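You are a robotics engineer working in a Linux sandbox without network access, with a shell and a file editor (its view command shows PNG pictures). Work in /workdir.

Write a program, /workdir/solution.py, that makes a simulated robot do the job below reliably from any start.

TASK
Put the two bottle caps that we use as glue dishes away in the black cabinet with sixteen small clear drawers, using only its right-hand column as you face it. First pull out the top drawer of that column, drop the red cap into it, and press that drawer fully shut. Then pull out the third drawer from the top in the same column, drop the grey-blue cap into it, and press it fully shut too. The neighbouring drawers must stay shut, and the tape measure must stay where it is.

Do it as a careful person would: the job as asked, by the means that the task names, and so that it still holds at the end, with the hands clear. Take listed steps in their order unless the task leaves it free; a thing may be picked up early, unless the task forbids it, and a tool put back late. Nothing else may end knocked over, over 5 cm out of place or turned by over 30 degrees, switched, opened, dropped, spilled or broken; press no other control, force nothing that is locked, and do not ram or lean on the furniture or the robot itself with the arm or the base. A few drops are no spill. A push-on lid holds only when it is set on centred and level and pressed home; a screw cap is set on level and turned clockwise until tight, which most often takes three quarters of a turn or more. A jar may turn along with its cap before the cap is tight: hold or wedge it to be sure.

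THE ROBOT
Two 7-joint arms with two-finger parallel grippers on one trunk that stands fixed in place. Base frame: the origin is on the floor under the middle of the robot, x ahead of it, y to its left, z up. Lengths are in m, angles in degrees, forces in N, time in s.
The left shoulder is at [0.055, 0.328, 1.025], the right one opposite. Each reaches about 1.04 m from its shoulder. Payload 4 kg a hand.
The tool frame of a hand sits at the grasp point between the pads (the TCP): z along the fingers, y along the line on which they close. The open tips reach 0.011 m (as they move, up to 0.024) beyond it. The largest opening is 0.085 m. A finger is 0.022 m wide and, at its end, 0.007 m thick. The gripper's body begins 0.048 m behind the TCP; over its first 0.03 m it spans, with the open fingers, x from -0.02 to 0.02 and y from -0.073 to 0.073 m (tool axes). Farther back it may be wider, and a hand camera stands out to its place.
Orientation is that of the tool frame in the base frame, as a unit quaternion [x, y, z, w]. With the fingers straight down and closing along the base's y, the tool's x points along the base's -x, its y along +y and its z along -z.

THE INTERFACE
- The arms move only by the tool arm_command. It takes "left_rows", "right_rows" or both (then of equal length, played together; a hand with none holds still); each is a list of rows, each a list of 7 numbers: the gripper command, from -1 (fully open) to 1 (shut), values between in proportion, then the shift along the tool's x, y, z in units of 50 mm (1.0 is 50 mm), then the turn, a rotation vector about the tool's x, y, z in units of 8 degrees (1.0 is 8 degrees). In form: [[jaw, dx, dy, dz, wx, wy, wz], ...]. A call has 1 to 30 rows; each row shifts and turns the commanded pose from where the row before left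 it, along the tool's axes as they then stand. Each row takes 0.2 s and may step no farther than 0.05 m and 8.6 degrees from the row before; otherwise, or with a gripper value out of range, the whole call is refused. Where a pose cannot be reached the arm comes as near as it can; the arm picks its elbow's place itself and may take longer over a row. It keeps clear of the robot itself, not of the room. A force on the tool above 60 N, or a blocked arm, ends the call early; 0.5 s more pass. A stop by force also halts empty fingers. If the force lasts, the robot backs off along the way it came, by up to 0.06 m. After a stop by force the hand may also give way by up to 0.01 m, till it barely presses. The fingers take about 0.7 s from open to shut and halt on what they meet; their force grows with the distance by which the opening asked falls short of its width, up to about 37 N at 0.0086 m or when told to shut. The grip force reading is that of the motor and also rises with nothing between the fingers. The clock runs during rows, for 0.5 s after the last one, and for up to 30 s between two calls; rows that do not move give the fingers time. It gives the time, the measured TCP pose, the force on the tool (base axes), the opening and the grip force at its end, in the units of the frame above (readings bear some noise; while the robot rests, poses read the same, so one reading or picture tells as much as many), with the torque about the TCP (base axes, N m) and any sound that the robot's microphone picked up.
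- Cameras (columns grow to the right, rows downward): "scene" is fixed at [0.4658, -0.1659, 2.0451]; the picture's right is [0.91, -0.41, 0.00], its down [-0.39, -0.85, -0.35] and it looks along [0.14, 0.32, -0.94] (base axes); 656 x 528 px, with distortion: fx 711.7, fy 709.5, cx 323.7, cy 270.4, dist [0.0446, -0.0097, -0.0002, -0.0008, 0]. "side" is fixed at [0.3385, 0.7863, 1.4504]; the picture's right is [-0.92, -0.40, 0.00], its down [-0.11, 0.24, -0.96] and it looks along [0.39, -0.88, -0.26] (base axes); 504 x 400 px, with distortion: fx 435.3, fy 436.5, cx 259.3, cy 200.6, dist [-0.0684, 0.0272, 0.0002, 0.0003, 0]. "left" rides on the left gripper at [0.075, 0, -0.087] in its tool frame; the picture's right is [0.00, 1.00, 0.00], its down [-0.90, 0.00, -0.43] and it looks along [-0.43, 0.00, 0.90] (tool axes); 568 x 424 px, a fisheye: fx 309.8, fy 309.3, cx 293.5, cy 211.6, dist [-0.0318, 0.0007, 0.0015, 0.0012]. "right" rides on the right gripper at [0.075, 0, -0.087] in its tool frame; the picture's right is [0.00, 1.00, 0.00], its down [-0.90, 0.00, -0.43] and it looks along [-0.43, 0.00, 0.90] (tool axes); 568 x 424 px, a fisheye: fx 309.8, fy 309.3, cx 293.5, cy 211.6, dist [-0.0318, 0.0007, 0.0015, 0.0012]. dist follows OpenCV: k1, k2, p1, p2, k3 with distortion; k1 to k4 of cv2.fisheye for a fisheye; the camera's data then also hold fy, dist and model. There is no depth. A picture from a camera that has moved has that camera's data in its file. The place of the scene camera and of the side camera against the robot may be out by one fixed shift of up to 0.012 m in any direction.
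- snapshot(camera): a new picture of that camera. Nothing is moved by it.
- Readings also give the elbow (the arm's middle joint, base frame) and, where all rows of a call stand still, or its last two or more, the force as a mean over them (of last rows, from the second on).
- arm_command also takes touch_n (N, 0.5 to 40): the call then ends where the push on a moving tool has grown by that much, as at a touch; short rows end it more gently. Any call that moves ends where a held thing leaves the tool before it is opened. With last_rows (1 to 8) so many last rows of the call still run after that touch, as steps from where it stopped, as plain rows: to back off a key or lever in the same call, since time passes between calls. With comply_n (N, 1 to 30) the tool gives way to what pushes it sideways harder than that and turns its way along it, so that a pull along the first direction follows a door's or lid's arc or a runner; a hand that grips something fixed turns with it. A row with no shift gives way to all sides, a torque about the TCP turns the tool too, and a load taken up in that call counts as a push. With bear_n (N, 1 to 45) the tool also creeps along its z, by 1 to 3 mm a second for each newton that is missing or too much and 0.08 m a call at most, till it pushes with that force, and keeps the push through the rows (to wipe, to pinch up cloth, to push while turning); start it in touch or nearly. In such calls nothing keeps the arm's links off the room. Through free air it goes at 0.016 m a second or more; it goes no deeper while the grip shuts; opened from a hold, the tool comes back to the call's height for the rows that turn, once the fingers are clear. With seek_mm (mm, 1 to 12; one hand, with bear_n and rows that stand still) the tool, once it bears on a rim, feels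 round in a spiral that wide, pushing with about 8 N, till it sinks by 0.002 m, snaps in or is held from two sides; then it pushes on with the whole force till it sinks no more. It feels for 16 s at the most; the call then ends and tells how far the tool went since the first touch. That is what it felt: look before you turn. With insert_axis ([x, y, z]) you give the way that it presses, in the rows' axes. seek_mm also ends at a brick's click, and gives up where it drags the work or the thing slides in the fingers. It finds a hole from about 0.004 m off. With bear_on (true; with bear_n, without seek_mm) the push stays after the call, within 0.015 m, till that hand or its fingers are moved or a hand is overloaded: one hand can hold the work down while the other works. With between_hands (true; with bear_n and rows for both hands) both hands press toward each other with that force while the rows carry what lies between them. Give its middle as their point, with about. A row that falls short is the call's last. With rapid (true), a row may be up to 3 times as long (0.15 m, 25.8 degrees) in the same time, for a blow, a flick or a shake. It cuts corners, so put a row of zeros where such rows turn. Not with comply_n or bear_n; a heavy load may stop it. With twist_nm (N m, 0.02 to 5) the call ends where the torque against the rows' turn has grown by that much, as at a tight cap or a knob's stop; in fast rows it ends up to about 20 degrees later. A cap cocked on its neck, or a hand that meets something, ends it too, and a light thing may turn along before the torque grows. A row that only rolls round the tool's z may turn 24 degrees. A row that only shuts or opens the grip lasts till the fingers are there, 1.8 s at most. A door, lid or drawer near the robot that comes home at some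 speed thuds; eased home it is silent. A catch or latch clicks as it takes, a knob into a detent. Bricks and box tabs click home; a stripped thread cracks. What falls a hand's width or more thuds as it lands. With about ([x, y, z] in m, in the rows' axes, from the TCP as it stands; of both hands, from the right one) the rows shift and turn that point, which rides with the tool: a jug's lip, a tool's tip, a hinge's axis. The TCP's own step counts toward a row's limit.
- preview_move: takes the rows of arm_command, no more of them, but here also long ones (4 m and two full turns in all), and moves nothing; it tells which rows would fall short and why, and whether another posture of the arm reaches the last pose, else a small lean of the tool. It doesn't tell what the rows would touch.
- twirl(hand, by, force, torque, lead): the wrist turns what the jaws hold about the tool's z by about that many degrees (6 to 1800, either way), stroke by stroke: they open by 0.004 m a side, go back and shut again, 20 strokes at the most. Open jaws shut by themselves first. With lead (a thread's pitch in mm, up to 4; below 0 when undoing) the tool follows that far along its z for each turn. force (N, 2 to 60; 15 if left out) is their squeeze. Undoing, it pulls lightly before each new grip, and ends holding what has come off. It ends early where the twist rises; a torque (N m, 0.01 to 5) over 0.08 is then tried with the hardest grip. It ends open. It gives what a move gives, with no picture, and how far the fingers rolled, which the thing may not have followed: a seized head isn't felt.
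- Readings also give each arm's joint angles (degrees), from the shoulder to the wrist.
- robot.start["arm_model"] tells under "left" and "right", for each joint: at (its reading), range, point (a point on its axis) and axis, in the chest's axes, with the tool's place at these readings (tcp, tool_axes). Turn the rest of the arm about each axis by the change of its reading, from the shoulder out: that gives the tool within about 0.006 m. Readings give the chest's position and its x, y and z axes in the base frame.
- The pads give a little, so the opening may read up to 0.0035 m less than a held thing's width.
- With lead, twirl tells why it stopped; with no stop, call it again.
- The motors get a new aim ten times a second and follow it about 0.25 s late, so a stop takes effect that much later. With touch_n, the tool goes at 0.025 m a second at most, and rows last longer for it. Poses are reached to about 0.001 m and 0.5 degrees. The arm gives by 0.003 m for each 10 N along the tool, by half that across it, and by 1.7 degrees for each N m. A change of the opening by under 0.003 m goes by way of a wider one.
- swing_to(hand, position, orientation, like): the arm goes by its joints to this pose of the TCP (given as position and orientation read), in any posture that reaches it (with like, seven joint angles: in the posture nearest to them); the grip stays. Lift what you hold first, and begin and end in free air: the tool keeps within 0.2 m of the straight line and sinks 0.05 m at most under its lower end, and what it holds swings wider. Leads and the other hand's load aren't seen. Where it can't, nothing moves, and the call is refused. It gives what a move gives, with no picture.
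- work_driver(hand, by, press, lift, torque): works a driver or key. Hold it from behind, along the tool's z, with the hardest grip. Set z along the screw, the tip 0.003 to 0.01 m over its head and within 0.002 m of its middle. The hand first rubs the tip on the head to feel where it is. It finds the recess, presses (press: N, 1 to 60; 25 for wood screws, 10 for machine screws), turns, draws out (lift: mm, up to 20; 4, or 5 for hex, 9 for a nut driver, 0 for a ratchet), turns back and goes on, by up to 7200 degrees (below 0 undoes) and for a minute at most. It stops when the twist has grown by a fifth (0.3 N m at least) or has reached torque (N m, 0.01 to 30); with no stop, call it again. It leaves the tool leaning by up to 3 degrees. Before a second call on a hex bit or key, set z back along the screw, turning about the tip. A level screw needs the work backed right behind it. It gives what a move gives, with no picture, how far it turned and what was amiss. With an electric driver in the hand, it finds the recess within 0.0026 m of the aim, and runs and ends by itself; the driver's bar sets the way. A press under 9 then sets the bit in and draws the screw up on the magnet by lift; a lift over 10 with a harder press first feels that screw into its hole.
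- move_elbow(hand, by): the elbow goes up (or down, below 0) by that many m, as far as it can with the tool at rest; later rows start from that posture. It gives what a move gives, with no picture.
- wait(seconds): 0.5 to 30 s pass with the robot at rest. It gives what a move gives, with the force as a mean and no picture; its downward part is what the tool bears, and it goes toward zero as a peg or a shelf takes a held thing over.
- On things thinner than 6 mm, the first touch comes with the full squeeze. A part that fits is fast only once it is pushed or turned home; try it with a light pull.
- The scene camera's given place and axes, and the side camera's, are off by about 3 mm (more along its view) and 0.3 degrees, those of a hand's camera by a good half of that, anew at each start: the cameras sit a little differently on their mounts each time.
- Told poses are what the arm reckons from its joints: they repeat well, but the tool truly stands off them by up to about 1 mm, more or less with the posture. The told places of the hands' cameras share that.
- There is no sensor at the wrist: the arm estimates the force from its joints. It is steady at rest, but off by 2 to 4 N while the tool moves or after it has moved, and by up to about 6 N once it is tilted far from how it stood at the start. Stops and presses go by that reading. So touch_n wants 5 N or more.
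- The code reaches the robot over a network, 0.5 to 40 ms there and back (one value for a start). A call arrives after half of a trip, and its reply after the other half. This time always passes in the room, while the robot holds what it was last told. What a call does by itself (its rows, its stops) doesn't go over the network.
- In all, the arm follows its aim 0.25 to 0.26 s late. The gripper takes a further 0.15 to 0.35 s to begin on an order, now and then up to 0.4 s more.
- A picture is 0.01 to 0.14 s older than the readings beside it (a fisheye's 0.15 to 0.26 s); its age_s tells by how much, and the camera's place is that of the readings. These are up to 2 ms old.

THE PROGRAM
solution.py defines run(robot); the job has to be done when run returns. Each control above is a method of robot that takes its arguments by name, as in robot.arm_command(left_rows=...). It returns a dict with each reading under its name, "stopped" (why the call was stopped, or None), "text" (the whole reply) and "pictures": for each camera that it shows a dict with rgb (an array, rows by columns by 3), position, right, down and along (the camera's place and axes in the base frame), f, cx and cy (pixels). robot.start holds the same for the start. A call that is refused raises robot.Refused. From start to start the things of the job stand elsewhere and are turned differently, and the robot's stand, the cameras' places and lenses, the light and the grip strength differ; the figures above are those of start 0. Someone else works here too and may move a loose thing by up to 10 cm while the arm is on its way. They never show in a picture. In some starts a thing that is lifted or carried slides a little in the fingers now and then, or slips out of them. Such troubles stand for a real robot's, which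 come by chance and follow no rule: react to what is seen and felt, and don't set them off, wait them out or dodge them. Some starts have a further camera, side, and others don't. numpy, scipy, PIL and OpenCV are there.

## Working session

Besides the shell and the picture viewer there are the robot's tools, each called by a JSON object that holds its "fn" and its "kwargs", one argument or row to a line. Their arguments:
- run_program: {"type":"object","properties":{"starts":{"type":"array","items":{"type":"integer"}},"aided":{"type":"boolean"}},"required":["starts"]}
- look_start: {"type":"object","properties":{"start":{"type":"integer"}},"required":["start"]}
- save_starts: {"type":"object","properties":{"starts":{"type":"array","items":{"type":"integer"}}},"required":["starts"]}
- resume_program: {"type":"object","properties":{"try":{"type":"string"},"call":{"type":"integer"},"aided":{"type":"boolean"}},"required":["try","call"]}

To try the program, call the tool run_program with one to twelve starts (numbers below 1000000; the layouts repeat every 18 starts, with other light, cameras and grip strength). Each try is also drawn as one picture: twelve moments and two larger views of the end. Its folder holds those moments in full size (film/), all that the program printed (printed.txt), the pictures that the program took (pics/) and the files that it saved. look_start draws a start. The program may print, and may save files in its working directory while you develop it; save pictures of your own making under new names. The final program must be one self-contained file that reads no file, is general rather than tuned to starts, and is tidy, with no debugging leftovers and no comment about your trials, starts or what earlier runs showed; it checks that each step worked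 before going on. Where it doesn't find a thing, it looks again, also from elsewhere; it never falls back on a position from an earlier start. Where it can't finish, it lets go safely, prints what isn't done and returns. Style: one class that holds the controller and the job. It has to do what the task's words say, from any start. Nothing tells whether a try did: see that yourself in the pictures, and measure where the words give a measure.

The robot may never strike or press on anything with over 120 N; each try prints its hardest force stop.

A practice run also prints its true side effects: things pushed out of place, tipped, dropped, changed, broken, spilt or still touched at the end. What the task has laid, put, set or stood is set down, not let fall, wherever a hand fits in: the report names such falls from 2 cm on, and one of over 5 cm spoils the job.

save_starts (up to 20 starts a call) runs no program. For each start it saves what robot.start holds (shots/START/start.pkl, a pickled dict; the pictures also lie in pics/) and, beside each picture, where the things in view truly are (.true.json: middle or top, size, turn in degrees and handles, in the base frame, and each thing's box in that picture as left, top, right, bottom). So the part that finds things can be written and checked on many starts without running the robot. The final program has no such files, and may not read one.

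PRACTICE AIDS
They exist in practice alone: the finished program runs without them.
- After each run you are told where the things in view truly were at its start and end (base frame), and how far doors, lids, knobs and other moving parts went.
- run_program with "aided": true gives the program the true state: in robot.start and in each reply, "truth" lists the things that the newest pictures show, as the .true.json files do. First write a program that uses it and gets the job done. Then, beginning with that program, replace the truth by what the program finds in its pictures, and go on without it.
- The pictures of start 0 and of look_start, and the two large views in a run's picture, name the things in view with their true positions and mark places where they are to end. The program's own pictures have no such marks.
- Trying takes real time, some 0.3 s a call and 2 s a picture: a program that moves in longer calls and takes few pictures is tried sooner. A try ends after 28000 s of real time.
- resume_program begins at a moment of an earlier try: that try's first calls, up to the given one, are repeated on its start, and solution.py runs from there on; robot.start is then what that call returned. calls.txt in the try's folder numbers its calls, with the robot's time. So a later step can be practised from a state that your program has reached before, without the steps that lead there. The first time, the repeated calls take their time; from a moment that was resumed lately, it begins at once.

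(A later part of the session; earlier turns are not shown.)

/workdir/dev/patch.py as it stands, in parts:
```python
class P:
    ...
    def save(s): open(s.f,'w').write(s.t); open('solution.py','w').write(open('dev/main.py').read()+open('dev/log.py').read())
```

{"fn": "run_program", "kwargs": {
  "starts": [2000,2001,2002,2003,2004,2005,2006,2007,2008]
}}

```text
start 2000: the program ran to its end; ended at 114 s after 76 calls; force stops 0; side effects: bottle cap red on the floor; picture: runs/016_start2000/film.png
truly, at the start (base frame, m): top right small parts cabinet drawer middle [0.852, 0.175, 1.128], slid to 0.0 (shut 0.0, open 0.125); bottle cap middle [0.538, -0.08, 0.886], turned -168.0 degrees; third right small parts cabinet drawer middle [0.852, 0.175, 0.982], slid to 0.0 (shut 0.0, open 0.125); bottle cap middle [0.567, 0.021, 0.886], turned 143.0 degrees; second right small parts cabinet drawer middle [0.852, 0.175, 1.055], slid to 0.0 (shut 0.0, open 0.125)
truly, at the end (base frame, m): top right small parts cabinet drawer middle [0.852, 0.175, 1.128], slid to -0.0 (shut 0.0, open 0.125); bottle cap middle [0.324, 0.111, 0.006], turned -25.0 degrees; third right small parts cabinet drawer middle [0.852, 0.175, 0.982], slid to 0.0 (shut 0.0, open 0.125); bottle cap middle [0.567, 0.021, 0.886], turned 143.0 degrees; second right small parts cabinet drawer middle [0.852, 0.175, 1.055], slid to 0.0 (shut 0.0, open 0.125); top third small parts cabinet drawer middle [0.852, 0.272, 1.128], slid to 0.0 (shut 0.0, open 0.125); second third small parts cabinet drawer middle [0.852, 0.272, 1.055], slid to 0.0 (shut 0.0, open 0.125); top second small parts cabinet drawer middle [0.852, 0.369, 1.128], slid to 0.0 (shut 0.0, open 0.125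); third third small parts cabinet drawer middle [0.852, 0.272, 0.982], slid to 0.0 (shut 0.0, open 0.125); second second small parts cabinet drawer middle [0.852, 0.369, 1.055], slid to 0.0 (shut 0.0, open 0.125); bottom right small parts cabinet drawer middle [0.852, 0.175, 0.909], slid to 0.0 (shut 0.0, open 0.125); bottom third small parts cabinet drawer middle [0.852, 0.272, 0.909], slid to 0.0 (shut 0.0, open 0.125); third second small parts cabinet drawer middle [0.852, 0.369, 0.982], slid to 0.0 (shut 0.0, open 0.125); top chest drawer middle [0.655, 0.14, 0.749], slid to 0.0 (shut 0.0, open 0.343)
truly, parts that move: top right small parts cabinet drawer slides from 0 (shut) to 125 (open) mm: 0 at the start, 0 to 119.9 on the way, -0 at the end; third right small parts cabinet drawer slides from 0 (shut) to 125 (open) mm: 0 at the start, 0 to 0 on the way, 0 at the end; second right small parts cabinet drawer slides from 0 (shut) to 125 (open) mm: 0 at the start, 0 to 0 on the way, 0 at the end; top third small parts cabinet drawer slides from 0 (shut) to 125 (open) mm: 0 at the start, 0 to 0 on the way, 0 at the end; second third small parts cabinet drawer slides from 0 (shut) to 125 (open) mm: 0 at the start, 0 to 0 on the way, 0 at the end; third third small parts cabinet drawer slides from 0 (shut) to 125 (open) mm: 0 at the start, 0 to 0 on the way, 0 at the end; top second small parts cabinet drawer slides from 0 (shut) to 125 (open) mm: 0 at the start, 0 to 0 on the way, 0 at the end; second second small parts cabinet drawer slides from 0 (shut) to 125 (open) mm: 0 at the start, 0 to 0 on the way, 0 at the end
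The top drawer is out by 119 mm.
The top drawer is shut.
Stopped: the red cap is nowhere to be seen.
Not done: the red cap is not shut away in the top drawer.
Not done: the grey-blue cap is not shut away in the third drawer.

start 2001: the program ran to its end; ended at 137 s after 79 calls; force stops 0; side effects: none; picture: runs/016_start2001/film.png
truly, at the start (base frame, m): top right small parts cabinet drawer middle [0.702, 0.125, 1.128], slid to 0.0 (shut 0.0, open 0.125); bottle cap middle [0.514, -0.134, 0.886], turned -25.0 degrees; top right small parts cabinet drawer inside top [0.704, 0.125, 1.111], turned -90.0 degrees; third right small parts cabinet drawer middle [0.702, 0.125, 0.982], slid to 0.0 (shut 0.0, open 0.125); bottle cap middle [0.407, -0.092, 0.886], turned 139.0 degrees; second right small parts cabinet drawer middle [0.702, 0.125, 1.055], slid to 0.0 (shut 0.0, open 0.125); top second small parts cabinet drawer middle [0.702, 0.319, 1.128], slid to 0.0 (shut 0.0, open 0.125); second second small parts cabinet drawer middle [0.702, 0.319, 1.055], slid to 0.0 (shut 0.0, open 0.125); top left small parts cabinet drawer middle [0.702, 0.416, 1.128], slid to 0.0 (shut 0.0, open 0.125); second left small parts cabinet drawer middle [0.702, 0.416, 1.055], slid to 0.0 (shut 0.0, open 0.125); top third small parts cabinet drawer middle [0.702, 0.222, 1.128], slid to 0.0 (shut 0.0, open 0.125); second third small parts cabinet drawer middle [0.702, 0.222, 1.055], slid to 0.0 (shut 0.0, open 0.125); third second small parts cabinet drawer middle [0.702, 0.319, 0.982], slid to 0.0 (shut 0.0, open 0.125); third left small parts cabinet drawer middle [0.702, 0.416, 0.982], slid to 0.0 (shut 0.0, open 0.125); third third small parts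 cabinet drawer middle [0.702, 0.222, 0.982], slid to 0.0 (shut 0.0, open 0.125); bottom second small parts cabinet drawer middle [0.702, 0.319, 0.909], slid to 0.0 (shut 0.0, open 0.125)
truly, at the end (base frame, m): top right small parts cabinet drawer middle [0.702, 0.125, 1.128], slid to -0.0 (shut 0.0, open 0.125); bottle cap middle [0.671, 0.124, 1.117], turned -15.0 degrees; top right small parts cabinet drawer inside top [0.704, 0.125, 1.111], turned -90.0 degrees; third right small parts cabinet drawer middle [0.702, 0.125, 0.982], slid to -0.0 (shut 0.0, open 0.125); bottle cap middle [0.676, 0.124, 0.971], turned 155.0 degrees; second right small parts cabinet drawer middle [0.702, 0.125, 1.055], slid to 0.0 (shut 0.0, open 0.125); top third small parts cabinet drawer middle [0.702, 0.222, 1.128], slid to 0.0 (shut 0.0, open 0.125); second third small parts cabinet drawer middle [0.702, 0.222, 1.055], slid to 0.0 (shut 0.0, open 0.125); top second small parts cabinet drawer middle [0.702, 0.319, 1.128], slid to 0.0 (shut 0.0, open 0.125); third third small parts cabinet drawer middle [0.702, 0.222, 0.982], slid to 0.0 (shut 0.0, open 0.125); tape measure middle [0.632, -0.07, 0.913], turned -120.0 degrees; second second small parts cabinet drawer middle [0.702, 0.319, 1.055], slid to 0.0 (shut 0.0, open 0.125); bottom right small parts cabinet drawer middle [0.702, 0.125, 0.909], slid to 0.0 (shut 0.0, open 0.125); bottom third small parts cabinet drawer middle [0.702, 0.222, 0.909], slid to 0.0 (shut 0.0, open 0.125); third second small parts cabinet drawer middle [0.702, 0.319, 0.982], slid to 0.0 (shut 0.0, open 0.125); top chest drawer middle [0.505, 0.09, 0.749], slid to 0.0 (shut 0.0, open 0.343)
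truly, parts that move: top right small parts cabinet drawer slides from 0 (shut) to 125 (open) mm: 0 at the start, 0 to 120.2 on the way, -0 at the end; third right small parts cabinet drawer slides from 0 (shut) to 125 (open) mm: 0 at the start, 0 to 120.1 on the way, -0 at the end; second right small parts cabinet drawer slides from 0 (shut) to 125 (open) mm: 0 at the start, 0 to 0 on the way, 0 at the end; top second small parts cabinet drawer slides from 0 (shut) to 125 (open) mm: 0 at the start, 0 to 0 on the way, 0 at the end; second second small parts cabinet drawer slides from 0 (shut) to 125 (open) mm: 0 at the start, 0 to 0 on the way, 0 at the end; top left small parts cabinet drawer slides from 0 (shut) to 125 (open) mm: 0 at the start, 0 to 0 on the way, 0 at the end; second left small parts cabinet drawer slides from 0 (shut) to 125 (open) mm: 0 at the start, 0 to 0 on the way, 0 at the end; top third small parts cabinet drawer slides from 0 (shut) to 125 (open) mm: 0 at the start, 0 to 0 on the way, 0 at the end
The top drawer is out by 121 mm.
The red cap lies in the top drawer.
The top drawer is shut.
The third drawer is out by 120 mm.
The grey-blue cap lies in the third drawer.
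The third drawer is shut.
Done: both caps are in their drawers, and the drawers are shut.

start 2002: the program ran to its end; ended at 127 s after 79 calls; force stops 0; side effects: none; picture: runs/016_start2002/film.png
truly, at the start (base frame, m): top right small parts cabinet drawer middle [0.752, 0.075, 1.128], slid to 0.0 (shut 0.0, open 0.125); bottle cap middle [0.55, -0.242, 0.886], turned -25.0 degrees; top right small parts cabinet drawer inside top [0.754, 0.075, 1.111], turned -90.0 degrees; third right small parts cabinet drawer middle [0.752, 0.075, 0.982], slid to 0.0 (shut 0.0, open 0.125); bottle cap middle [0.489, -0.082, 0.886], turned -158.0 degrees; second right small parts cabinet drawer middle [0.752, 0.075, 1.055], slid to 0.0 (shut 0.0, open 0.125); top left small parts cabinet drawer middle [0.752, 0.366, 1.128], slid to 0.0 (shut 0.0, open 0.125); top second small parts cabinet drawer middle [0.752, 0.269, 1.128], slid to 0.0 (shut 0.0, open 0.125); second left small parts cabinet drawer middle [0.752, 0.366, 1.055], slid to 0.0 (shut 0.0, open 0.125); second second small parts cabinet drawer middle [0.752, 0.269, 1.055], slid to 0.0 (shut 0.0, open 0.125); third left small parts cabinet drawer middle [0.752, 0.366, 0.982], slid to 0.0 (shut 0.0, open 0.125); third second small parts cabinet drawer middle [0.752, 0.269, 0.982], slid to 0.0 (shut 0.0, open 0.125); top third small parts cabinet drawer middle [0.752, 0.172, 1.128], slid to 0.0 (shut 0.0, open 0.125); second third small parts cabinet drawer middle [0.752, 0.172, 1.055], slid to 0.0 (shut 0.0, open 0.125); dust mask middle [0.567, 0.59, 0.832], turned -110.0 degrees; third third small parts cabinet drawer middle [0.752, 0.172, 0.982], slid to 0.0 (shut 0.0, open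 0.125)
truly, at the end (base frame, m): top right small parts cabinet drawer middle [0.752, 0.075, 1.128], slid to -0.0 (shut 0.0, open 0.125); bottle cap middle [0.718, 0.074, 1.117], turned 0.0 degrees; third right small parts cabinet drawer middle [0.752, 0.075, 0.982], slid to -0.0 (shut 0.0, open 0.125); bottle cap middle [0.717, 0.071, 0.971], turned -155.0 degrees; second right small parts cabinet drawer middle [0.752, 0.075, 1.055], slid to 0.0 (shut 0.0, open 0.125); top third small parts cabinet drawer middle [0.752, 0.172, 1.128], slid to 0.0 (shut 0.0, open 0.125); second third small parts cabinet drawer middle [0.752, 0.172, 1.055], slid to 0.0 (shut 0.0, open 0.125); top second small parts cabinet drawer middle [0.752, 0.269, 1.128], slid to 0.0 (shut 0.0, open 0.125); third third small parts cabinet drawer middle [0.752, 0.172, 0.982], slid to 0.0 (shut 0.0, open 0.125); second second small parts cabinet drawer middle [0.752, 0.269, 1.055], slid to 0.0 (shut 0.0, open 0.125); bottom right small parts cabinet drawer middle [0.752, 0.075, 0.909], slid to 0.0 (shut 0.0, open 0.125); bottom third small parts cabinet drawer middle [0.752, 0.172, 0.909], slid to 0.0 (shut 0.0, open 0.125); third second small parts cabinet drawer middle [0.752, 0.269, 0.982], slid to 0.0 (shut 0.0, open 0.125); top chest drawer middle [0.555, 0.04, 0.749], slid to 0.0 (shut 0.0, open 0.343); tape measure middle [0.727, -0.167, 0.913], turned -120.0 degrees
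truly, parts that move: top right small parts cabinet drawer slides from 0 (shut) to 125 (open) mm: 0 at the start, 0 to 118.9 on the way, -0 at the end; third right small parts cabinet drawer slides from 0 (shut) to 125 (open) mm: 0 at the start, 0 to 117.6 on the way, -0 at the end; second right small parts cabinet drawer slides from 0 (shut) to 125 (open) mm: 0 at the start, 0 to 0 on the way, 0 at the end; top left small parts cabinet drawer slides from 0 (shut) to 125 (open) mm: 0 at the start, 0 to 0 on the way, 0 at the end; top second small parts cabinet drawer slides from 0 (shut) to 125 (open) mm: 0 at the start, 0 to 0 on the way, 0 at the end; second left small parts cabinet drawer slides from 0 (shut) to 125 (open) mm: 0 at the start, 0 to 0 on the way, 0 at the end; second second small parts cabinet drawer slides from 0 (shut) to 125 (open) mm: 0 at the start, 0 to 0 on the way, 0 at the end; third left small parts cabinet drawer slides from 0 (shut) to 125 (open) mm: 0 at the start, 0 to 0 on the way, 0 at the end
The top drawer is out by 119 mm.
The red cap lies in the top drawer.
The top drawer is shut.
The third drawer is out by 118 mm.
The grey-blue cap lies in the third drawer.
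The third drawer is shut.
Done: both caps are in their drawers, and the drawers are shut.

start 2003: the program ran to its end; ended at 139 s after 79 calls; force stops 0; side effects: none; picture: runs/016_start2003/film.png
truly, at the start (base frame, m): top right small parts cabinet drawer middle [0.652, 0.175, 1.128], slid to 0.0 (shut 0.0, open 0.125); bottle cap middle [0.469, -0.002, 0.886], turned 137.0 degrees; top right small parts cabinet drawer inside top [0.654, 0.175, 1.111], turned -90.0 degrees; third right small parts cabinet drawer middle [0.652, 0.175, 0.982], slid to 0.0 (shut 0.0, open 0.125); bottle cap middle [0.43, 0.056, 0.886], turned 7.0 degrees; third right small parts cabinet drawer inside top [0.654, 0.175, 0.965], turned -90.0 degrees; second right small parts cabinet drawer middle [0.652, 0.175, 1.055], slid to 0.0 (shut 0.0, open 0.125); top second small parts cabinet drawer middle [0.652, 0.369, 1.128], slid to 0.0 (shut 0.0, open 0.125); top third small parts cabinet drawer middle [0.652, 0.272, 1.128], slid to 0.0 (shut 0.0, open 0.125); second second small parts cabinet drawer middle [0.652, 0.369, 1.055], slid to 0.0 (shut 0.0, open 0.125); second third small parts cabinet drawer middle [0.652, 0.272, 1.055], slid to 0.0 (shut 0.0, open 0.125); top left small parts cabinet drawer middle [0.652, 0.466, 1.128], slid to 0.0 (shut 0.0, open 0.125); second left small parts cabinet drawer middle [0.652, 0.466, 1.055], slid to 0.0 (shut 0.0, open 0.125); third second small parts cabinet drawer middle [0.652, 0.369, 0.982], slid to 0.0 (shut 0.0, open 0.125); third third small parts cabinet drawer middle [0.652, 0.272, 0.982], slid to 0.0 (shut 0.0, open 0.125); third left small parts cabinet drawer middle [0.652, 0.466, 0.982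], slid to 0.0 (shut 0.0, open 0.125)
truly, at the end (base frame, m): top right small parts cabinet drawer middle [0.652, 0.175, 1.128], slid to -0.0 (shut 0.0, open 0.125); bottle cap middle [0.615, 0.168, 1.117], turned 155.0 degrees; top right small parts cabinet drawer inside top [0.654, 0.175, 1.111], turned -90.0 degrees; third right small parts cabinet drawer middle [0.652, 0.175, 0.982], slid to -0.0 (shut 0.0, open 0.125); bottle cap middle [0.626, 0.181, 0.971], turned 0.0 degrees; second right small parts cabinet drawer middle [0.652, 0.175, 1.055], slid to 0.0 (shut 0.0, open 0.125); top third small parts cabinet drawer middle [0.652, 0.272, 1.128], slid to 0.0 (shut 0.0, open 0.125); second third small parts cabinet drawer middle [0.652, 0.272, 1.055], slid to 0.0 (shut 0.0, open 0.125); top second small parts cabinet drawer middle [0.652, 0.369, 1.128], slid to 0.0 (shut 0.0, open 0.125); third third small parts cabinet drawer middle [0.652, 0.272, 0.982], slid to 0.0 (shut 0.0, open 0.125); second second small parts cabinet drawer middle [0.652, 0.369, 1.055], slid to 0.0 (shut 0.0, open 0.125); bottom right small parts cabinet drawer middle [0.652, 0.175, 0.909], slid to 0.0 (shut 0.0, open 0.125); bottom third small parts cabinet drawer middle [0.652, 0.272, 0.909], slid to 0.0 (shut 0.0, open 0.125); third second small parts cabinet drawer middle [0.652, 0.369, 0.982], slid to 0.0 (shut 0.0, open 0.125); top chest drawer middle [0.455, 0.14, 0.749], slid to 0.0 (shut 0.0, open 0.343); tape measure middle [0.627, -0.057, 0.913], turned -120.0 degrees
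truly, parts that move: top right small parts cabinet drawer slides from 0 (shut) to 125 (open) mm: 0 at the start, 0 to 118 on the way, -0 at the end; third right small parts cabinet drawer slides from 0 (shut) to 125 (open) mm: 0 at the start, 0 to 119.8 on the way, -0 at the end; second right small parts cabinet drawer slides from 0 (shut) to 125 (open) mm: 0 at the start, 0 to 0 on the way, 0 at the end; top second small parts cabinet drawer slides from 0 (shut) to 125 (open) mm: 0 at the start, 0 to 0 on the way, 0 at the end; top third small parts cabinet drawer slides from 0 (shut) to 125 (open) mm: 0 at the start, 0 to 0 on the way, 0 at the end; second second small parts cabinet drawer slides from 0 (shut) to 125 (open) mm: 0 at the start, 0 to 0 on the way, 0 at the end; second third small parts cabinet drawer slides from 0 (shut) to 125 (open) mm: 0 at the start, 0 to 0 on the way, 0 at the end; top left small parts cabinet drawer slides from 0 (shut) to 125 (open) mm: 0 at the start, 0 to 0 on the way, 0 at the end
The top drawer is out by 118 mm.
The red cap lies in the top drawer.
The top drawer is shut.
The third drawer is out by 120 mm.
The grey-blue cap lies in the third drawer.
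The third drawer is shut.
Done: both caps are in their drawers, and the drawers are shut.

start 2004: the program ran to its end; ended at 131 s after 79 calls; force stops 0; side effects: none; picture: runs/016_start2004/film.png
truly, at the start (base frame, m): top right small parts cabinet drawer middle [0.702, 0.025, 1.128], slid to 0.0 (shut 0.0, open 0.125); bottle cap middle [0.45, -0.132, 0.886], turned 166.0 degrees; third right small parts cabinet drawer middle [0.702, 0.025, 0.982], slid to 0.0 (shut 0.0, open 0.125); bottle cap middle [0.382, -0.101, 0.886], turned -131.0 degrees; second right small parts cabinet drawer middle [0.702, 0.025, 1.055], slid to 0.0 (shut 0.0, open 0.125); top left small parts cabinet drawer middle [0.702, 0.316, 1.128], slid to 0.0 (shut 0.0, open 0.125); second left small parts cabinet drawer middle [0.702, 0.316, 1.055], slid to 0.0 (shut 0.0, open 0.125); top second small parts cabinet drawer middle [0.702, 0.219, 1.128], slid to 0.0 (shut 0.0, open 0.125); second second small parts cabinet drawer middle [0.702, 0.219, 1.055], slid to 0.0 (shut 0.0, open 0.125); third left small parts cabinet drawer middle [0.702, 0.316, 0.982], slid to 0.0 (shut 0.0, open 0.125); third second small parts cabinet drawer middle [0.702, 0.219, 0.982], slid to 0.0 (shut 0.0, open 0.125); dust mask middle [0.517, 0.54, 0.832], turned -110.0 degrees; top third small parts cabinet drawer middle [0.702, 0.122, 1.128], slid to 0.0 (shut 0.0, open 0.125); bottom left small parts cabinet drawer middle [0.702, 0.316, 0.909], slid to 0.0 (shut 0.0, open 0.125); second third small parts cabinet drawer middle [0.702, 0.122, 1.055], slid to 0.0 (shut 0.0, open 0.125); bottom second small parts cabinet drawer middle [0.702, 0.219, 0.909], slid to 0.0 (shut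 0.0, open 0.125)
truly, at the end (base frame, m): top right small parts cabinet drawer middle [0.702, 0.025, 1.128], slid to -0.0 (shut 0.0, open 0.125); bottle cap middle [0.675, 0.025, 1.117], turned -180.0 degrees; top right small parts cabinet drawer inside top [0.704, 0.025, 1.111], turned -90.0 degrees; third right small parts cabinet drawer middle [0.702, 0.025, 0.982], slid to -0.0 (shut 0.0, open 0.125); bottle cap middle [0.671, 0.033, 0.971], turned -110.0 degrees; second right small parts cabinet drawer middle [0.702, 0.025, 1.055], slid to 0.0 (shut 0.0, open 0.125); top third small parts cabinet drawer middle [0.702, 0.122, 1.128], slid to 0.0 (shut 0.0, open 0.125); second third small parts cabinet drawer middle [0.702, 0.122, 1.055], slid to 0.0 (shut 0.0, open 0.125); top second small parts cabinet drawer middle [0.702, 0.219, 1.128], slid to 0.0 (shut 0.0, open 0.125); third third small parts cabinet drawer middle [0.702, 0.122, 0.982], slid to 0.0 (shut 0.0, open 0.125); second second small parts cabinet drawer middle [0.702, 0.219, 1.055], slid to 0.0 (shut 0.0, open 0.125); bottom right small parts cabinet drawer middle [0.702, 0.025, 0.909], slid to 0.0 (shut 0.0, open 0.125); tape measure middle [0.677, -0.137, 0.913], turned -120.0 degrees; bottom third small parts cabinet drawer middle [0.702, 0.122, 0.909], slid to 0.0 (shut 0.0, open 0.125); third second small parts cabinet drawer middle [0.702, 0.219, 0.982], slid to 0.0 (shut 0.0, open 0.125); top chest drawer middle [0.505, -0.01, 0.749], slid to 0.0 (shut 0.0, open 0.343)
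truly, parts that move: top right small parts cabinet drawer slides from 0 (shut) to 125 (open) mm: 0 at the start, 0 to 119.5 on the way, -0 at the end; third right small parts cabinet drawer slides from 0 (shut) to 125 (open) mm: 0 at the start, 0 to 117.8 on the way, -0 at the end; second right small parts cabinet drawer slides from 0 (shut) to 125 (open) mm: 0 at the start, 0 to 0 on the way, 0 at the end; top left small parts cabinet drawer slides from 0 (shut) to 125 (open) mm: 0 at the start, 0 to 0 on the way, 0 at the end; second left small parts cabinet drawer slides from 0 (shut) to 125 (open) mm: 0 at the start, 0 to 0 on the way, 0 at the end; top second small parts cabinet drawer slides from 0 (shut) to 125 (open) mm: 0 at the start, 0 to 0 on the way, 0 at the end; second second small parts cabinet drawer slides from 0 (shut) to 125 (open) mm: 0 at the start, 0 to 0 on the way, 0 at the end; third left small parts cabinet drawer slides from 0 (shut) to 125 (open) mm: 0 at the start, 0 to 0 on the way, 0 at the end
The top drawer is out by 119 mm.
The red cap lies in the top drawer.
The top drawer is shut.
The third drawer is out by 118 mm.
The grey-blue cap lies in the third drawer.
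The third drawer is shut.
Done: both caps are in their drawers, and the drawers are shut.

start 2005: the program ran to its end; ended at 138 s after 79 calls; force stops 0; side effects: none; picture: runs/016_start2005/film.png
truly, at the start (base frame, m): top right small parts cabinet drawer middle [0.652, 0.175, 1.128], slid to 0.0 (shut 0.0, open 0.125); bottle cap middle [0.517, -0.01, 0.886], turned -47.0 degrees; top right small parts cabinet drawer inside top [0.654, 0.175, 1.111], turned -90.0 degrees; third right small parts cabinet drawer middle [0.652, 0.175, 0.982], slid to 0.0 (shut 0.0, open 0.125); bottle cap middle [0.395, 0.074, 0.886], turned 90.0 degrees; third right small parts cabinet drawer inside top [0.654, 0.175, 0.965], turned -90.0 degrees; second right small parts cabinet drawer middle [0.652, 0.175, 1.055], slid to 0.0 (shut 0.0, open 0.125); top second small parts cabinet drawer middle [0.652, 0.369, 1.128], slid to 0.0 (shut 0.0, open 0.125); top third small parts cabinet drawer middle [0.652, 0.272, 1.128], slid to 0.0 (shut 0.0, open 0.125); second second small parts cabinet drawer middle [0.652, 0.369, 1.055], slid to 0.0 (shut 0.0, open 0.125); second third small parts cabinet drawer middle [0.652, 0.272, 1.055], slid to 0.0 (shut 0.0, open 0.125); top left small parts cabinet drawer middle [0.652, 0.466, 1.128], slid to 0.0 (shut 0.0, open 0.125); second left small parts cabinet drawer middle [0.652, 0.466, 1.055], slid to 0.0 (shut 0.0, open 0.125); third second small parts cabinet drawer middle [0.652, 0.369, 0.982], slid to 0.0 (shut 0.0, open 0.125); third third small parts cabinet drawer middle [0.652, 0.272, 0.982], slid to 0.0 (shut 0.0, open 0.125); third left small parts cabinet drawer middle [0.652, 0.466, 0.982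], slid to 0.0 (shut 0.0, open 0.125)
truly, at the end (base frame, m): top right small parts cabinet drawer middle [0.652, 0.175, 1.128], slid to -0.0 (shut 0.0, open 0.125); bottle cap middle [0.623, 0.174, 1.117], turned -50.0 degrees; third right small parts cabinet drawer middle [0.652, 0.175, 0.982], slid to -0.0 (shut 0.0, open 0.125); bottle cap middle [0.624, 0.175, 0.971], turned 93.0 degrees; second right small parts cabinet drawer middle [0.652, 0.175, 1.055], slid to 0.0 (shut 0.0, open 0.125); top third small parts cabinet drawer middle [0.652, 0.272, 1.128], slid to 0.0 (shut 0.0, open 0.125); second third small parts cabinet drawer middle [0.652, 0.272, 1.055], slid to 0.0 (shut 0.0, open 0.125); third third small parts cabinet drawer middle [0.652, 0.272, 0.982], slid to 0.0 (shut 0.0, open 0.125); top second small parts cabinet drawer middle [0.652, 0.369, 1.128], slid to 0.0 (shut 0.0, open 0.125); second second small parts cabinet drawer middle [0.652, 0.369, 1.055], slid to 0.0 (shut 0.0, open 0.125); tape measure middle [0.627, 0.028, 0.913], turned -120.0 degrees; bottom right small parts cabinet drawer middle [0.652, 0.175, 0.909], slid to 0.0 (shut 0.0, open 0.125); bottom third small parts cabinet drawer middle [0.652, 0.272, 0.909], slid to 0.0 (shut 0.0, open 0.125); third second small parts cabinet drawer middle [0.652, 0.369, 0.982], slid to 0.0 (shut 0.0, open 0.125); top chest drawer middle [0.455, 0.14, 0.749], slid to 0.0 (shut 0.0, open 0.343)
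truly, parts that move: top right small parts cabinet drawer slides from 0 (shut) to 125 (open) mm: 0 at the start, 0 to 118.9 on the way, -0 at the end; third right small parts cabinet drawer slides from 0 (shut) to 125 (open) mm: 0 at the start, 0 to 118.5 on the way, -0 at the end; second right small parts cabinet drawer slides from 0 (shut) to 125 (open) mm: 0 at the start, 0 to 0 on the way, 0 at the end; top second small parts cabinet drawer slides from 0 (shut) to 125 (open) mm: 0 at the start, 0 to 0 on the way, 0 at the end; top third small parts cabinet drawer slides from 0 (shut) to 125 (open) mm: 0 at the start, 0 to 0 on the way, 0 at the end; second second small parts cabinet drawer slides from 0 (shut) to 125 (open) mm: 0 at the start, 0 to 0 on the way, 0 at the end; second third small parts cabinet drawer slides from 0 (shut) to 125 (open) mm: 0 at the start, 0 to 0 on the way, 0 at the end; top left small parts cabinet drawer slides from 0 (shut) to 125 (open) mm: 0 at the start, 0 to 0 on the way, 0 at the end
The top drawer is out by 119 mm.
The red cap lies in the top drawer.
The top drawer is shut.
The third drawer is out by 118 mm.
The grey-blue cap lies in the third drawer.
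The third drawer is shut.
Done: both caps are in their drawers, and the drawers are shut.

start 2006: the program ran to its end; ended at 136 s after 80 calls; force stops 0; side effects: none; picture: runs/016_start2006/film.png
truly, at the start (base frame, m): top right small parts cabinet drawer middle [0.752, 0.175, 1.128], slid to 0.0 (shut 0.0, open 0.125); bottle cap middle [0.492, -0.098, 0.886], turned 155.0 degrees; top right small parts cabinet drawer inside top [0.754, 0.175, 1.111], turned -90.0 degrees; third right small parts cabinet drawer middle [0.752, 0.175, 0.982], slid to 0.0 (shut 0.0, open 0.125); bottle cap middle [0.424, -0.015, 0.886], turned 77.0 degrees; third right small parts cabinet drawer inside top [0.754, 0.175, 0.965], turned -90.0 degrees; second right small parts cabinet drawer middle [0.752, 0.175, 1.055], slid to 0.0 (shut 0.0, open 0.125); top second small parts cabinet drawer middle [0.752, 0.369, 1.128], slid to 0.0 (shut 0.0, open 0.125); top third small parts cabinet drawer middle [0.752, 0.272, 1.128], slid to 0.0 (shut 0.0, open 0.125); second second small parts cabinet drawer middle [0.752, 0.369, 1.055], slid to 0.0 (shut 0.0, open 0.125); second third small parts cabinet drawer middle [0.752, 0.272, 1.055], slid to 0.0 (shut 0.0, open 0.125); top left small parts cabinet drawer middle [0.752, 0.466, 1.128], slid to 0.0 (shut 0.0, open 0.125); second left small parts cabinet drawer middle [0.752, 0.466, 1.055], slid to 0.0 (shut 0.0, open 0.125); third second small parts cabinet drawer middle [0.752, 0.369, 0.982], slid to 0.0 (shut 0.0, open 0.125); third third small parts cabinet drawer middle [0.752, 0.272, 0.982], slid to 0.0 (shut 0.0, open 0.125); third left small parts cabinet drawer middle [0.752, 0.466, 0.982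], slid to 0.0 (shut 0.0, open 0.125)
truly, at the end (base frame, m): top right small parts cabinet drawer middle [0.752, 0.175, 1.128], slid to -0.0 (shut 0.0, open 0.125); bottle cap middle [0.725, 0.175, 1.117], turned 164.0 degrees; third right small parts cabinet drawer middle [0.752, 0.175, 0.982], slid to -0.0 (shut 0.0, open 0.125); bottle cap middle [0.721, 0.176, 0.971], turned 84.0 degrees; second right small parts cabinet drawer middle [0.752, 0.175, 1.055], slid to 0.0 (shut 0.0, open 0.125); top third small parts cabinet drawer middle [0.752, 0.272, 1.128], slid to 0.0 (shut 0.0, open 0.125); second third small parts cabinet drawer middle [0.752, 0.272, 1.055], slid to 0.0 (shut 0.0, open 0.125); top second small parts cabinet drawer middle [0.752, 0.369, 1.128], slid to 0.0 (shut 0.0, open 0.125); third third small parts cabinet drawer middle [0.752, 0.272, 0.982], slid to 0.0 (shut 0.0, open 0.125); second second small parts cabinet drawer middle [0.752, 0.369, 1.055], slid to 0.0 (shut 0.0, open 0.125); bottom right small parts cabinet drawer middle [0.752, 0.175, 0.909], slid to 0.0 (shut 0.0, open 0.125); bottom third small parts cabinet drawer middle [0.752, 0.272, 0.909], slid to 0.0 (shut 0.0, open 0.125); third second small parts cabinet drawer middle [0.752, 0.369, 0.982], slid to 0.0 (shut 0.0, open 0.125); top chest drawer middle [0.555, 0.14, 0.749], slid to 0.0 (shut 0.0, open 0.343); tape measure middle [0.727, -0.067, 0.913], turned -120.0 degrees; top left small parts cabinet drawer middle [0.752, 0.466, 1.128], slid to 0.0 (shut 0.0, open 0.125)
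truly, parts that move: top right small parts cabinet drawer slides from 0 (shut) to 125 (open) mm: 0 at the start, 0 to 120 on the way, -0 at the end; third right small parts cabinet drawer slides from 0 (shut) to 125 (open) mm: 0 at the start, 0 to 118.6 on the way, -0 at the end; second right small parts cabinet drawer slides from 0 (shut) to 125 (open) mm: 0 at the start, 0 to 0 on the way, 0 at the end; top second small parts cabinet drawer slides from 0 (shut) to 125 (open) mm: 0 at the start, 0 to 0 on the way, 0 at the end; top third small parts cabinet drawer slides from 0 (shut) to 125 (open) mm: 0 at the start, 0 to 0 on the way, 0 at the end; second second small parts cabinet drawer slides from 0 (shut) to 125 (open) mm: 0 at the start, 0 to 0 on the way, 0 at the end; second third small parts cabinet drawer slides from 0 (shut) to 125 (open) mm: 0 at the start, 0 to 0 on the way, 0 at the end; top left small parts cabinet drawer slides from 0 (shut) to 125 (open) mm: 0 at the start, 0 to 0 on the way, 0 at the end
The top drawer is out by 120 mm.
The red cap lies in the top drawer.
The top drawer is shut.
The third drawer is out by 119 mm.
The grey-blue cap lies in the third drawer.
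The third drawer is shut.
Done: both caps are in their drawers, and the drawers are shut.

start 2007: the program ran to its end; ended at 126 s after 79 calls; force stops 0; side effects: none; picture: runs/016_start2007/film.png
truly, at the start (base frame, m): top right small parts cabinet drawer middle [0.752, 0.075, 1.128], slid to 0.0 (shut 0.0, open 0.125); bottle cap middle [0.523, -0.159, 0.886], turned -178.0 degrees; top right small parts cabinet drawer inside top [0.754, 0.075, 1.111], turned -90.0 degrees; third right small parts cabinet drawer middle [0.752, 0.075, 0.982], slid to 0.0 (shut 0.0, open 0.125); bottle cap middle [0.525, -0.027, 0.886], turned -85.0 degrees; second right small parts cabinet drawer middle [0.752, 0.075, 1.055], slid to 0.0 (shut 0.0, open 0.125); top left small parts cabinet drawer middle [0.752, 0.366, 1.128], slid to 0.0 (shut 0.0, open 0.125); top second small parts cabinet drawer middle [0.752, 0.269, 1.128], slid to 0.0 (shut 0.0, open 0.125); second left small parts cabinet drawer middle [0.752, 0.366, 1.055], slid to 0.0 (shut 0.0, open 0.125); second second small parts cabinet drawer middle [0.752, 0.269, 1.055], slid to 0.0 (shut 0.0, open 0.125); third left small parts cabinet drawer middle [0.752, 0.366, 0.982], slid to 0.0 (shut 0.0, open 0.125); third second small parts cabinet drawer middle [0.752, 0.269, 0.982], slid to 0.0 (shut 0.0, open 0.125); top third small parts cabinet drawer middle [0.752, 0.172, 1.128], slid to 0.0 (shut 0.0, open 0.125); second third small parts cabinet drawer middle [0.752, 0.172, 1.055], slid to 0.0 (shut 0.0, open 0.125); dust mask middle [0.567, 0.59, 0.832], turned -110.0 degrees; third third small parts cabinet drawer middle [0.752, 0.172, 0.982], slid to 0.0 (shut 0.0, open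 0.125)
truly, at the end (base frame, m): top right small parts cabinet drawer middle [0.752, 0.075, 1.128], slid to -0.0 (shut 0.0, open 0.125); bottle cap middle [0.724, 0.058, 1.117], turned -166.0 degrees; top right small parts cabinet drawer inside top [0.754, 0.075, 1.111], turned -90.0 degrees; third right small parts cabinet drawer middle [0.752, 0.075, 0.982], slid to -0.0 (shut 0.0, open 0.125); bottle cap middle [0.72, 0.074, 0.971], turned -103.0 degrees; second right small parts cabinet drawer middle [0.752, 0.075, 1.055], slid to 0.0 (shut 0.0, open 0.125); top third small parts cabinet drawer middle [0.752, 0.172, 1.128], slid to 0.0 (shut 0.0, open 0.125); second third small parts cabinet drawer middle [0.752, 0.172, 1.055], slid to 0.0 (shut 0.0, open 0.125); top second small parts cabinet drawer middle [0.752, 0.269, 1.128], slid to 0.0 (shut 0.0, open 0.125); third third small parts cabinet drawer middle [0.752, 0.172, 0.982], slid to 0.0 (shut 0.0, open 0.125); tape measure middle [0.694, -0.12, 0.913], turned -120.0 degrees; second second small parts cabinet drawer middle [0.752, 0.269, 1.055], slid to 0.0 (shut 0.0, open 0.125); bottom right small parts cabinet drawer middle [0.752, 0.075, 0.909], slid to 0.0 (shut 0.0, open 0.125); bottom third small parts cabinet drawer middle [0.752, 0.172, 0.909], slid to 0.0 (shut 0.0, open 0.125); third second small parts cabinet drawer middle [0.752, 0.269, 0.982], slid to 0.0 (shut 0.0, open 0.125); top chest drawer middle [0.555, 0.04, 0.749], slid to 0.0 (shut 0.0, open 0.343)
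truly, parts that move: top right small parts cabinet drawer slides from 0 (shut) to 125 (open) mm: 0 at the start, 0 to 119.1 on the way, -0 at the end; third right small parts cabinet drawer slides from 0 (shut) to 125 (open) mm: 0 at the start, 0 to 119.1 on the way, -0 at the end; second right small parts cabinet drawer slides from 0 (shut) to 125 (open) mm: 0 at the start, 0 to 0 on the way, 0 at the end; top left small parts cabinet drawer slides from 0 (shut) to 125 (open) mm: 0 at the start, 0 to 0 on the way, 0 at the end; top second small parts cabinet drawer slides from 0 (shut) to 125 (open) mm: 0 at the start, 0 to 0 on the way, 0 at the end; second left small parts cabinet drawer slides from 0 (shut) to 125 (open) mm: 0 at the start, 0 to 0 on the way, 0 at the end; second second small parts cabinet drawer slides from 0 (shut) to 125 (open) mm: 0 at the start, 0 to 0 on the way, 0 at the end; third left small parts cabinet drawer slides from 0 (shut) to 125 (open) mm: 0 at the start, 0 to 0 on the way, 0 at the end
The top drawer is out by 119 mm.
The red cap lies in the top drawer.
The top drawer is shut.
The third drawer is out by 119 mm.
The grey-blue cap lies in the third drawer.
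The third drawer is shut.
Done: both caps are in their drawers, and the drawers are shut.

start 2008: the program ran to its end; ended at 134 s after 79 calls; force stops 0; side effects: none; picture: runs/016_start2008/film.png
truly, at the start (base frame, m): top right small parts cabinet drawer middle [0.652, 0.125, 1.128], slid to 0.0 (shut 0.0, open 0.125); bottle cap middle [0.465, -0.026, 0.886], turned -162.0 degrees; top right small parts cabinet drawer inside top [0.654, 0.125, 1.111], turned -90.0 degrees; third right small parts cabinet drawer middle [0.652, 0.125, 0.982], slid to 0.0 (shut 0.0, open 0.125); bottle cap middle [0.371, 0.003, 0.886], turned -162.0 degrees; third right small parts cabinet drawer inside top [0.654, 0.125, 0.965], turned -90.0 degrees; second right small parts cabinet drawer middle [0.652, 0.125, 1.055], slid to 0.0 (shut 0.0, open 0.125); top second small parts cabinet drawer middle [0.652, 0.319, 1.128], slid to 0.0 (shut 0.0, open 0.125); second second small parts cabinet drawer middle [0.652, 0.319, 1.055], slid to 0.0 (shut 0.0, open 0.125); top left small parts cabinet drawer middle [0.652, 0.416, 1.128], slid to 0.0 (shut 0.0, open 0.125); second left small parts cabinet drawer middle [0.652, 0.416, 1.055], slid to 0.0 (shut 0.0, open 0.125); top third small parts cabinet drawer middle [0.652, 0.222, 1.128], slid to 0.0 (shut 0.0, open 0.125); second third small parts cabinet drawer middle [0.652, 0.222, 1.055], slid to 0.0 (shut 0.0, open 0.125); third second small parts cabinet drawer middle [0.652, 0.319, 0.982], slid to 0.0 (shut 0.0, open 0.125); third left small parts cabinet drawer middle [0.652, 0.416, 0.982], slid to 0.0 (shut 0.0, open 0.125); third third small parts cabinet drawer middle [0.652, 0.222, 0.982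], slid to 0.0 (shut 0.0, open 0.125)
truly, at the end (base frame, m): top right small parts cabinet drawer middle [0.652, 0.125, 1.128], slid to -0.0 (shut 0.0, open 0.125); bottle cap middle [0.621, 0.126, 1.117], turned -153.0 degrees; third right small parts cabinet drawer middle [0.652, 0.125, 0.982], slid to -0.0 (shut 0.0, open 0.125); bottle cap middle [0.622, 0.125, 0.971], turned -155.0 degrees; second right small parts cabinet drawer middle [0.652, 0.125, 1.055], slid to 0.0 (shut 0.0, open 0.125); top third small parts cabinet drawer middle [0.652, 0.222, 1.128], slid to 0.0 (shut 0.0, open 0.125); second third small parts cabinet drawer middle [0.652, 0.222, 1.055], slid to 0.0 (shut 0.0, open 0.125); tape measure middle [0.563, -0.07, 0.913], turned -120.0 degrees; third third small parts cabinet drawer middle [0.652, 0.222, 0.982], slid to 0.0 (shut 0.0, open 0.125); top second small parts cabinet drawer middle [0.652, 0.319, 1.128], slid to 0.0 (shut 0.0, open 0.125); second second small parts cabinet drawer middle [0.652, 0.319, 1.055], slid to 0.0 (shut 0.0, open 0.125); bottom right small parts cabinet drawer middle [0.652, 0.125, 0.909], slid to 0.0 (shut 0.0, open 0.125); bottom third small parts cabinet drawer middle [0.652, 0.222, 0.909], slid to 0.0 (shut 0.0, open 0.125); third second small parts cabinet drawer middle [0.652, 0.319, 0.982], slid to 0.0 (shut 0.0, open 0.125); top chest drawer middle [0.455, 0.09, 0.749], slid to 0.0 (shut 0.0, open 0.343)
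truly, parts that move: top right small parts cabinet drawer slides from 0 (shut) to 125 (open) mm: 0 at the start, 0 to 119.1 on the way, -0 at the end; third right small parts cabinet drawer slides from 0 (shut) to 125 (open) mm: 0 at the start, 0 to 119.6 on the way, -0 at the end; second right small parts cabinet drawer slides from 0 (shut) to 125 (open) mm: 0 at the start, 0 to 0 on the way, 0 at the end; top second small parts cabinet drawer slides from 0 (shut) to 125 (open) mm: 0 at the start, 0 to 0 on the way, 0 at the end; second second small parts cabinet drawer slides from 0 (shut) to 125 (open) mm: 0 at the start, 0 to 0 on the way, 0 at the end; top left small parts cabinet drawer slides from 0 (shut) to 125 (open) mm: 0 at the start, 0 to 0 on the way, 0 at the end; second left small parts cabinet drawer slides from 0 (shut) to 125 (open) mm: 0 at the start, 0 to 0 on the way, 0 at the end; top third small parts cabinet drawer slides from 0 (shut) to 125 (open) mm: 0 at the start, 0 to 0 on the way, 0 at the end
The top drawer is out by 120 mm.
The red cap lies in the top drawer.
The top drawer is shut.
The third drawer is out by 119 mm.
The grey-blue cap lies in the third drawer.
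The third drawer is shut.
Done: both caps are in their drawers, and the drawers are shut.
```

```bash
cd /workdir && md5sum solution.py dev/main.py && ls runs/016_start2000/pics/*.png | xargs -n1 basename | tr '\n' ' '; echo; sed -n 18,52p runs/016_start2000/calls.txt | tr '\n' ';'; echo; sed -n 18,44p runs/016_start2006/calls.txt | tr '\n' ';'; python3 - <<'EOF'
import cv2,glob,numpy as np
from PIL import Image
fs=[f for f in sorted(glob.glob('runs/016_start2000/pics/*_left.png'))][3:11]
ims=[]
for f in fs:
    a=cv2.resize(np.array(Image.open(f).convert('RGB')),None,fx=0.7,fy=0.7,interpolation=cv2.INTER_AREA)
    cv2.putText(a,f.split('/')[-1][:3],(4,20),0,0.7,(255,255,0),2); ims.append(a)
Image.fromarray(np.vstack([np.hstack(ims[:4]),np.hstack(ims[4:])])).save('/tmp/t.png')
EOF
```

```text
c300efb6e47349881807c288ce5eafa1  solution.py
c300efb6e47349881807c288ce5eafa1  dev/main.py
000_left.png 000_right.png 000_scene.png 000_side.png 007_left.png 010_left.png 023_left.png 025_left.png 028_left.png 030_left.png 042_left.png 044_left.png 046_left.png 049_left.png 051_left.png 054_left.png 056_left.png 059_left.png 060_scene.png 064_left.png 066_left.png 068_left.png 079_left.png 081_left.png 083_left.png 086_left.png 088_left.png 089_scene.png 
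18 36.7 s arm_command;19 36.7 s snapshot;20 37.4 s arm_command;21 37.4 s snapshot;22 39.7 s arm_command;23 39.7 s snapshot;24 42.8 s arm_command;25 42.8 s snapshot;26 44.7 s arm_command;27 47.0 s arm_command;28 47.7 s arm_command;29 49.2 s arm_command;30 50.7 s arm_command;31 53.3 s arm_command;32 54.9 s arm_command;33 56.3 s arm_command;34 56.3 s snapshot;35 57.7 s arm_command;36 57.7 s snapshot;37 59.4 s arm_command;38 59.4 s snapshot;39 61.8 s arm_command;40 61.8 s snapshot;41 63.7 s arm_command;42 63.7 s snapshot;43 67.0 s arm_command;44 67.0 s snapshot;45 69.1 s arm_command;46 69.1 s snapshot;47 73.1 s arm_command;48 73.1 s snapshot;49 73.2 s snapshot;50 76.2 s arm_command;51 78.8 s arm_command;52 78.8 s snapshot;
18 36.5 s arm_command;19 36.5 s snapshot;20 37.3 s arm_command;21 37.3 s snapshot;22 39.8 s arm_command;23 39.8 s snapshot;24 42.8 s arm_command;25 42.8 s snapshot;26 44.6 s arm_command;27 47.1 s arm_command;28 47.8 s arm_command;29 49.6 s arm_command;30 51.1 s arm_command;31 53.7 s arm_command;32 55.3 s arm_command;33 57.4 s arm_command;34 59.9 s arm_command;35 61.2 s arm_command;36 62.8 s arm_command;37 64.2 s arm_command;38 64.2 s snapshot;39 66.0 s arm_command;40 67.4 s arm_command;41 74.0 s arm_command;42 74.7 s arm_command;43 76.8 s arm_command;44 77.7 s arm_command;
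```

View /tmp/t.png

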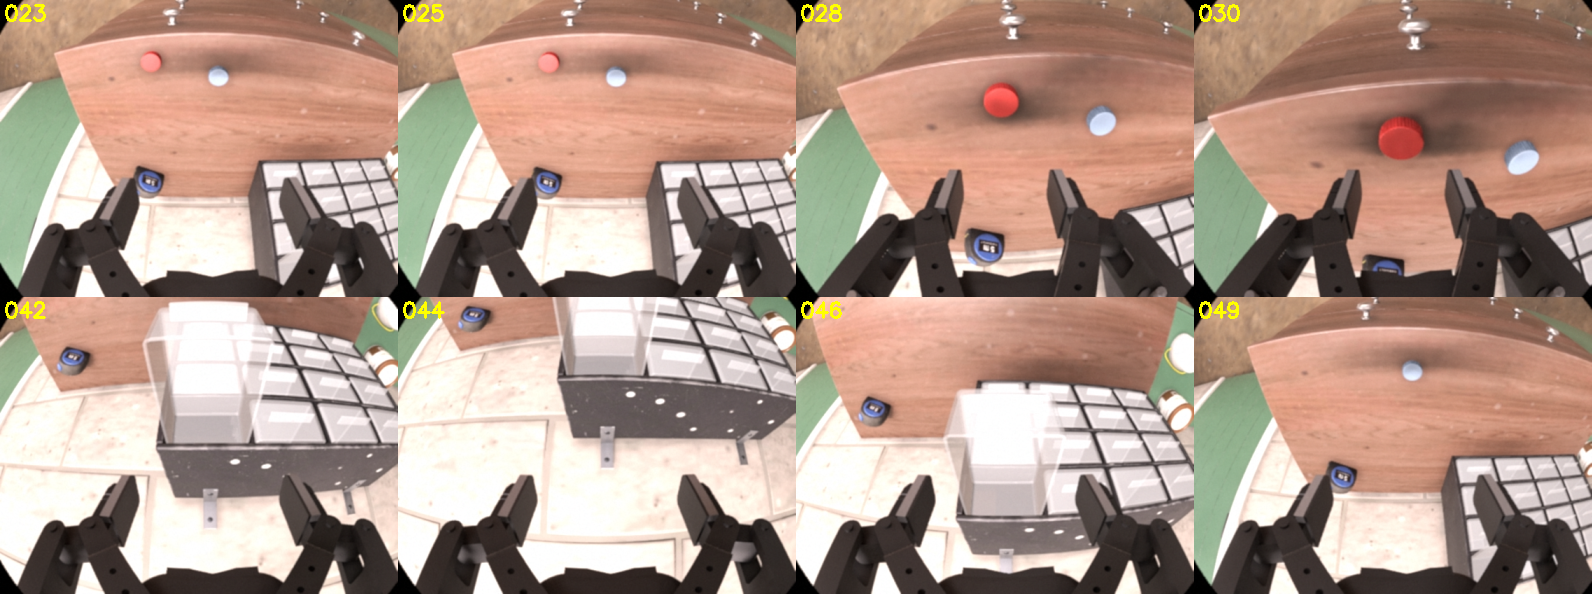

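View /workdir/runs/016_start2000/film.png

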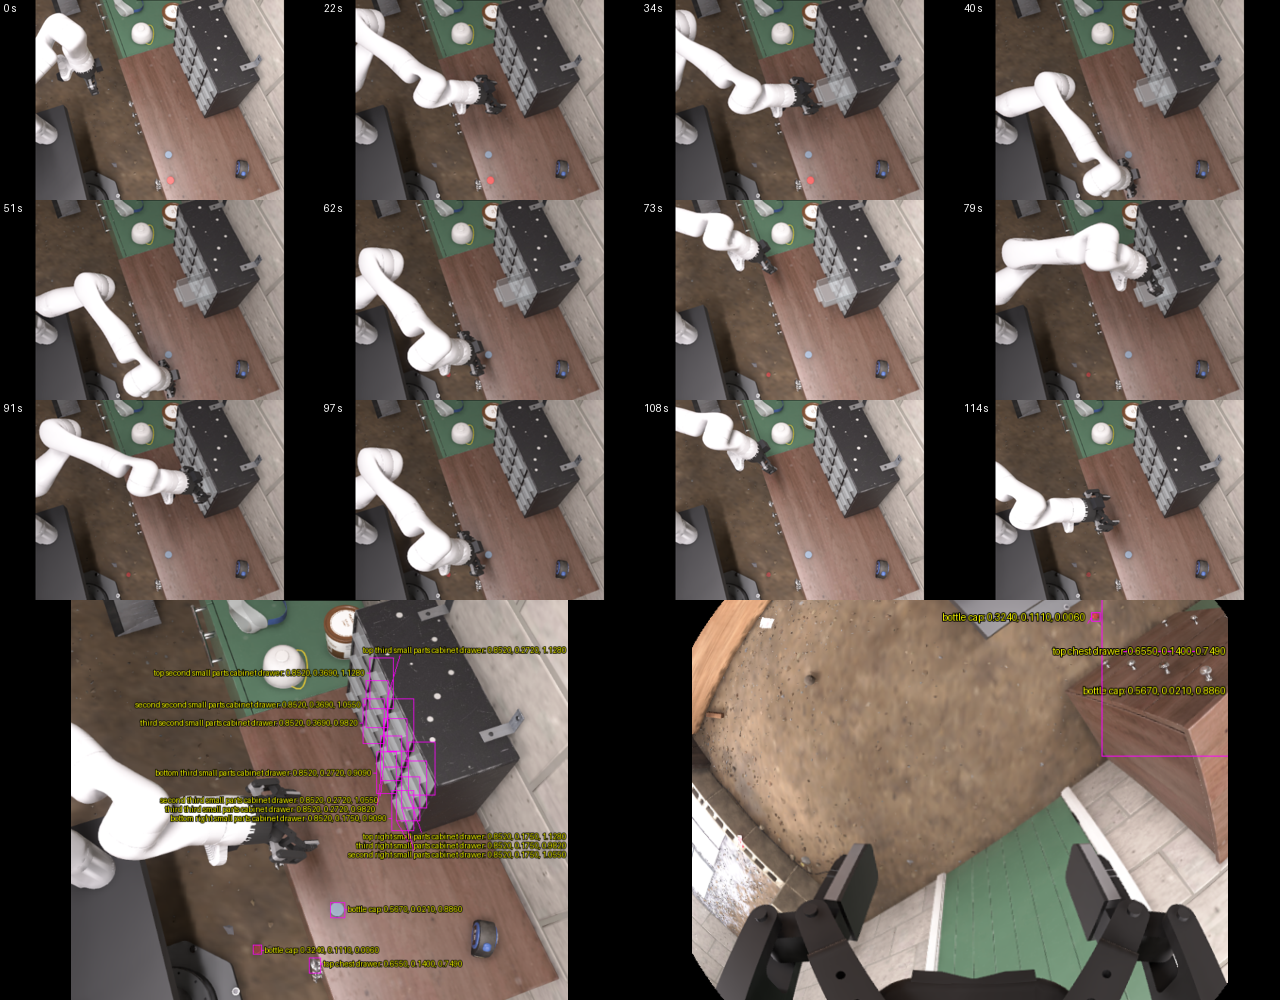

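```bash
cd /workdir && cat > solution.py <<'EOF'
import numpy as np
def run(robot):
    s = robot.start
    print(s['text'][:900])
    for i in range(14):
        r = robot.snapshot(camera='scene' if i % 2 == 0 else 'side')
        caps = [t for t in r.get('truth', []) if 'cap' in str(t.get('name', t))]
        print(r['clock'], [(t.get('middle') or t.get('top')) for t in caps])
EOF
```

```text
(no output)
```

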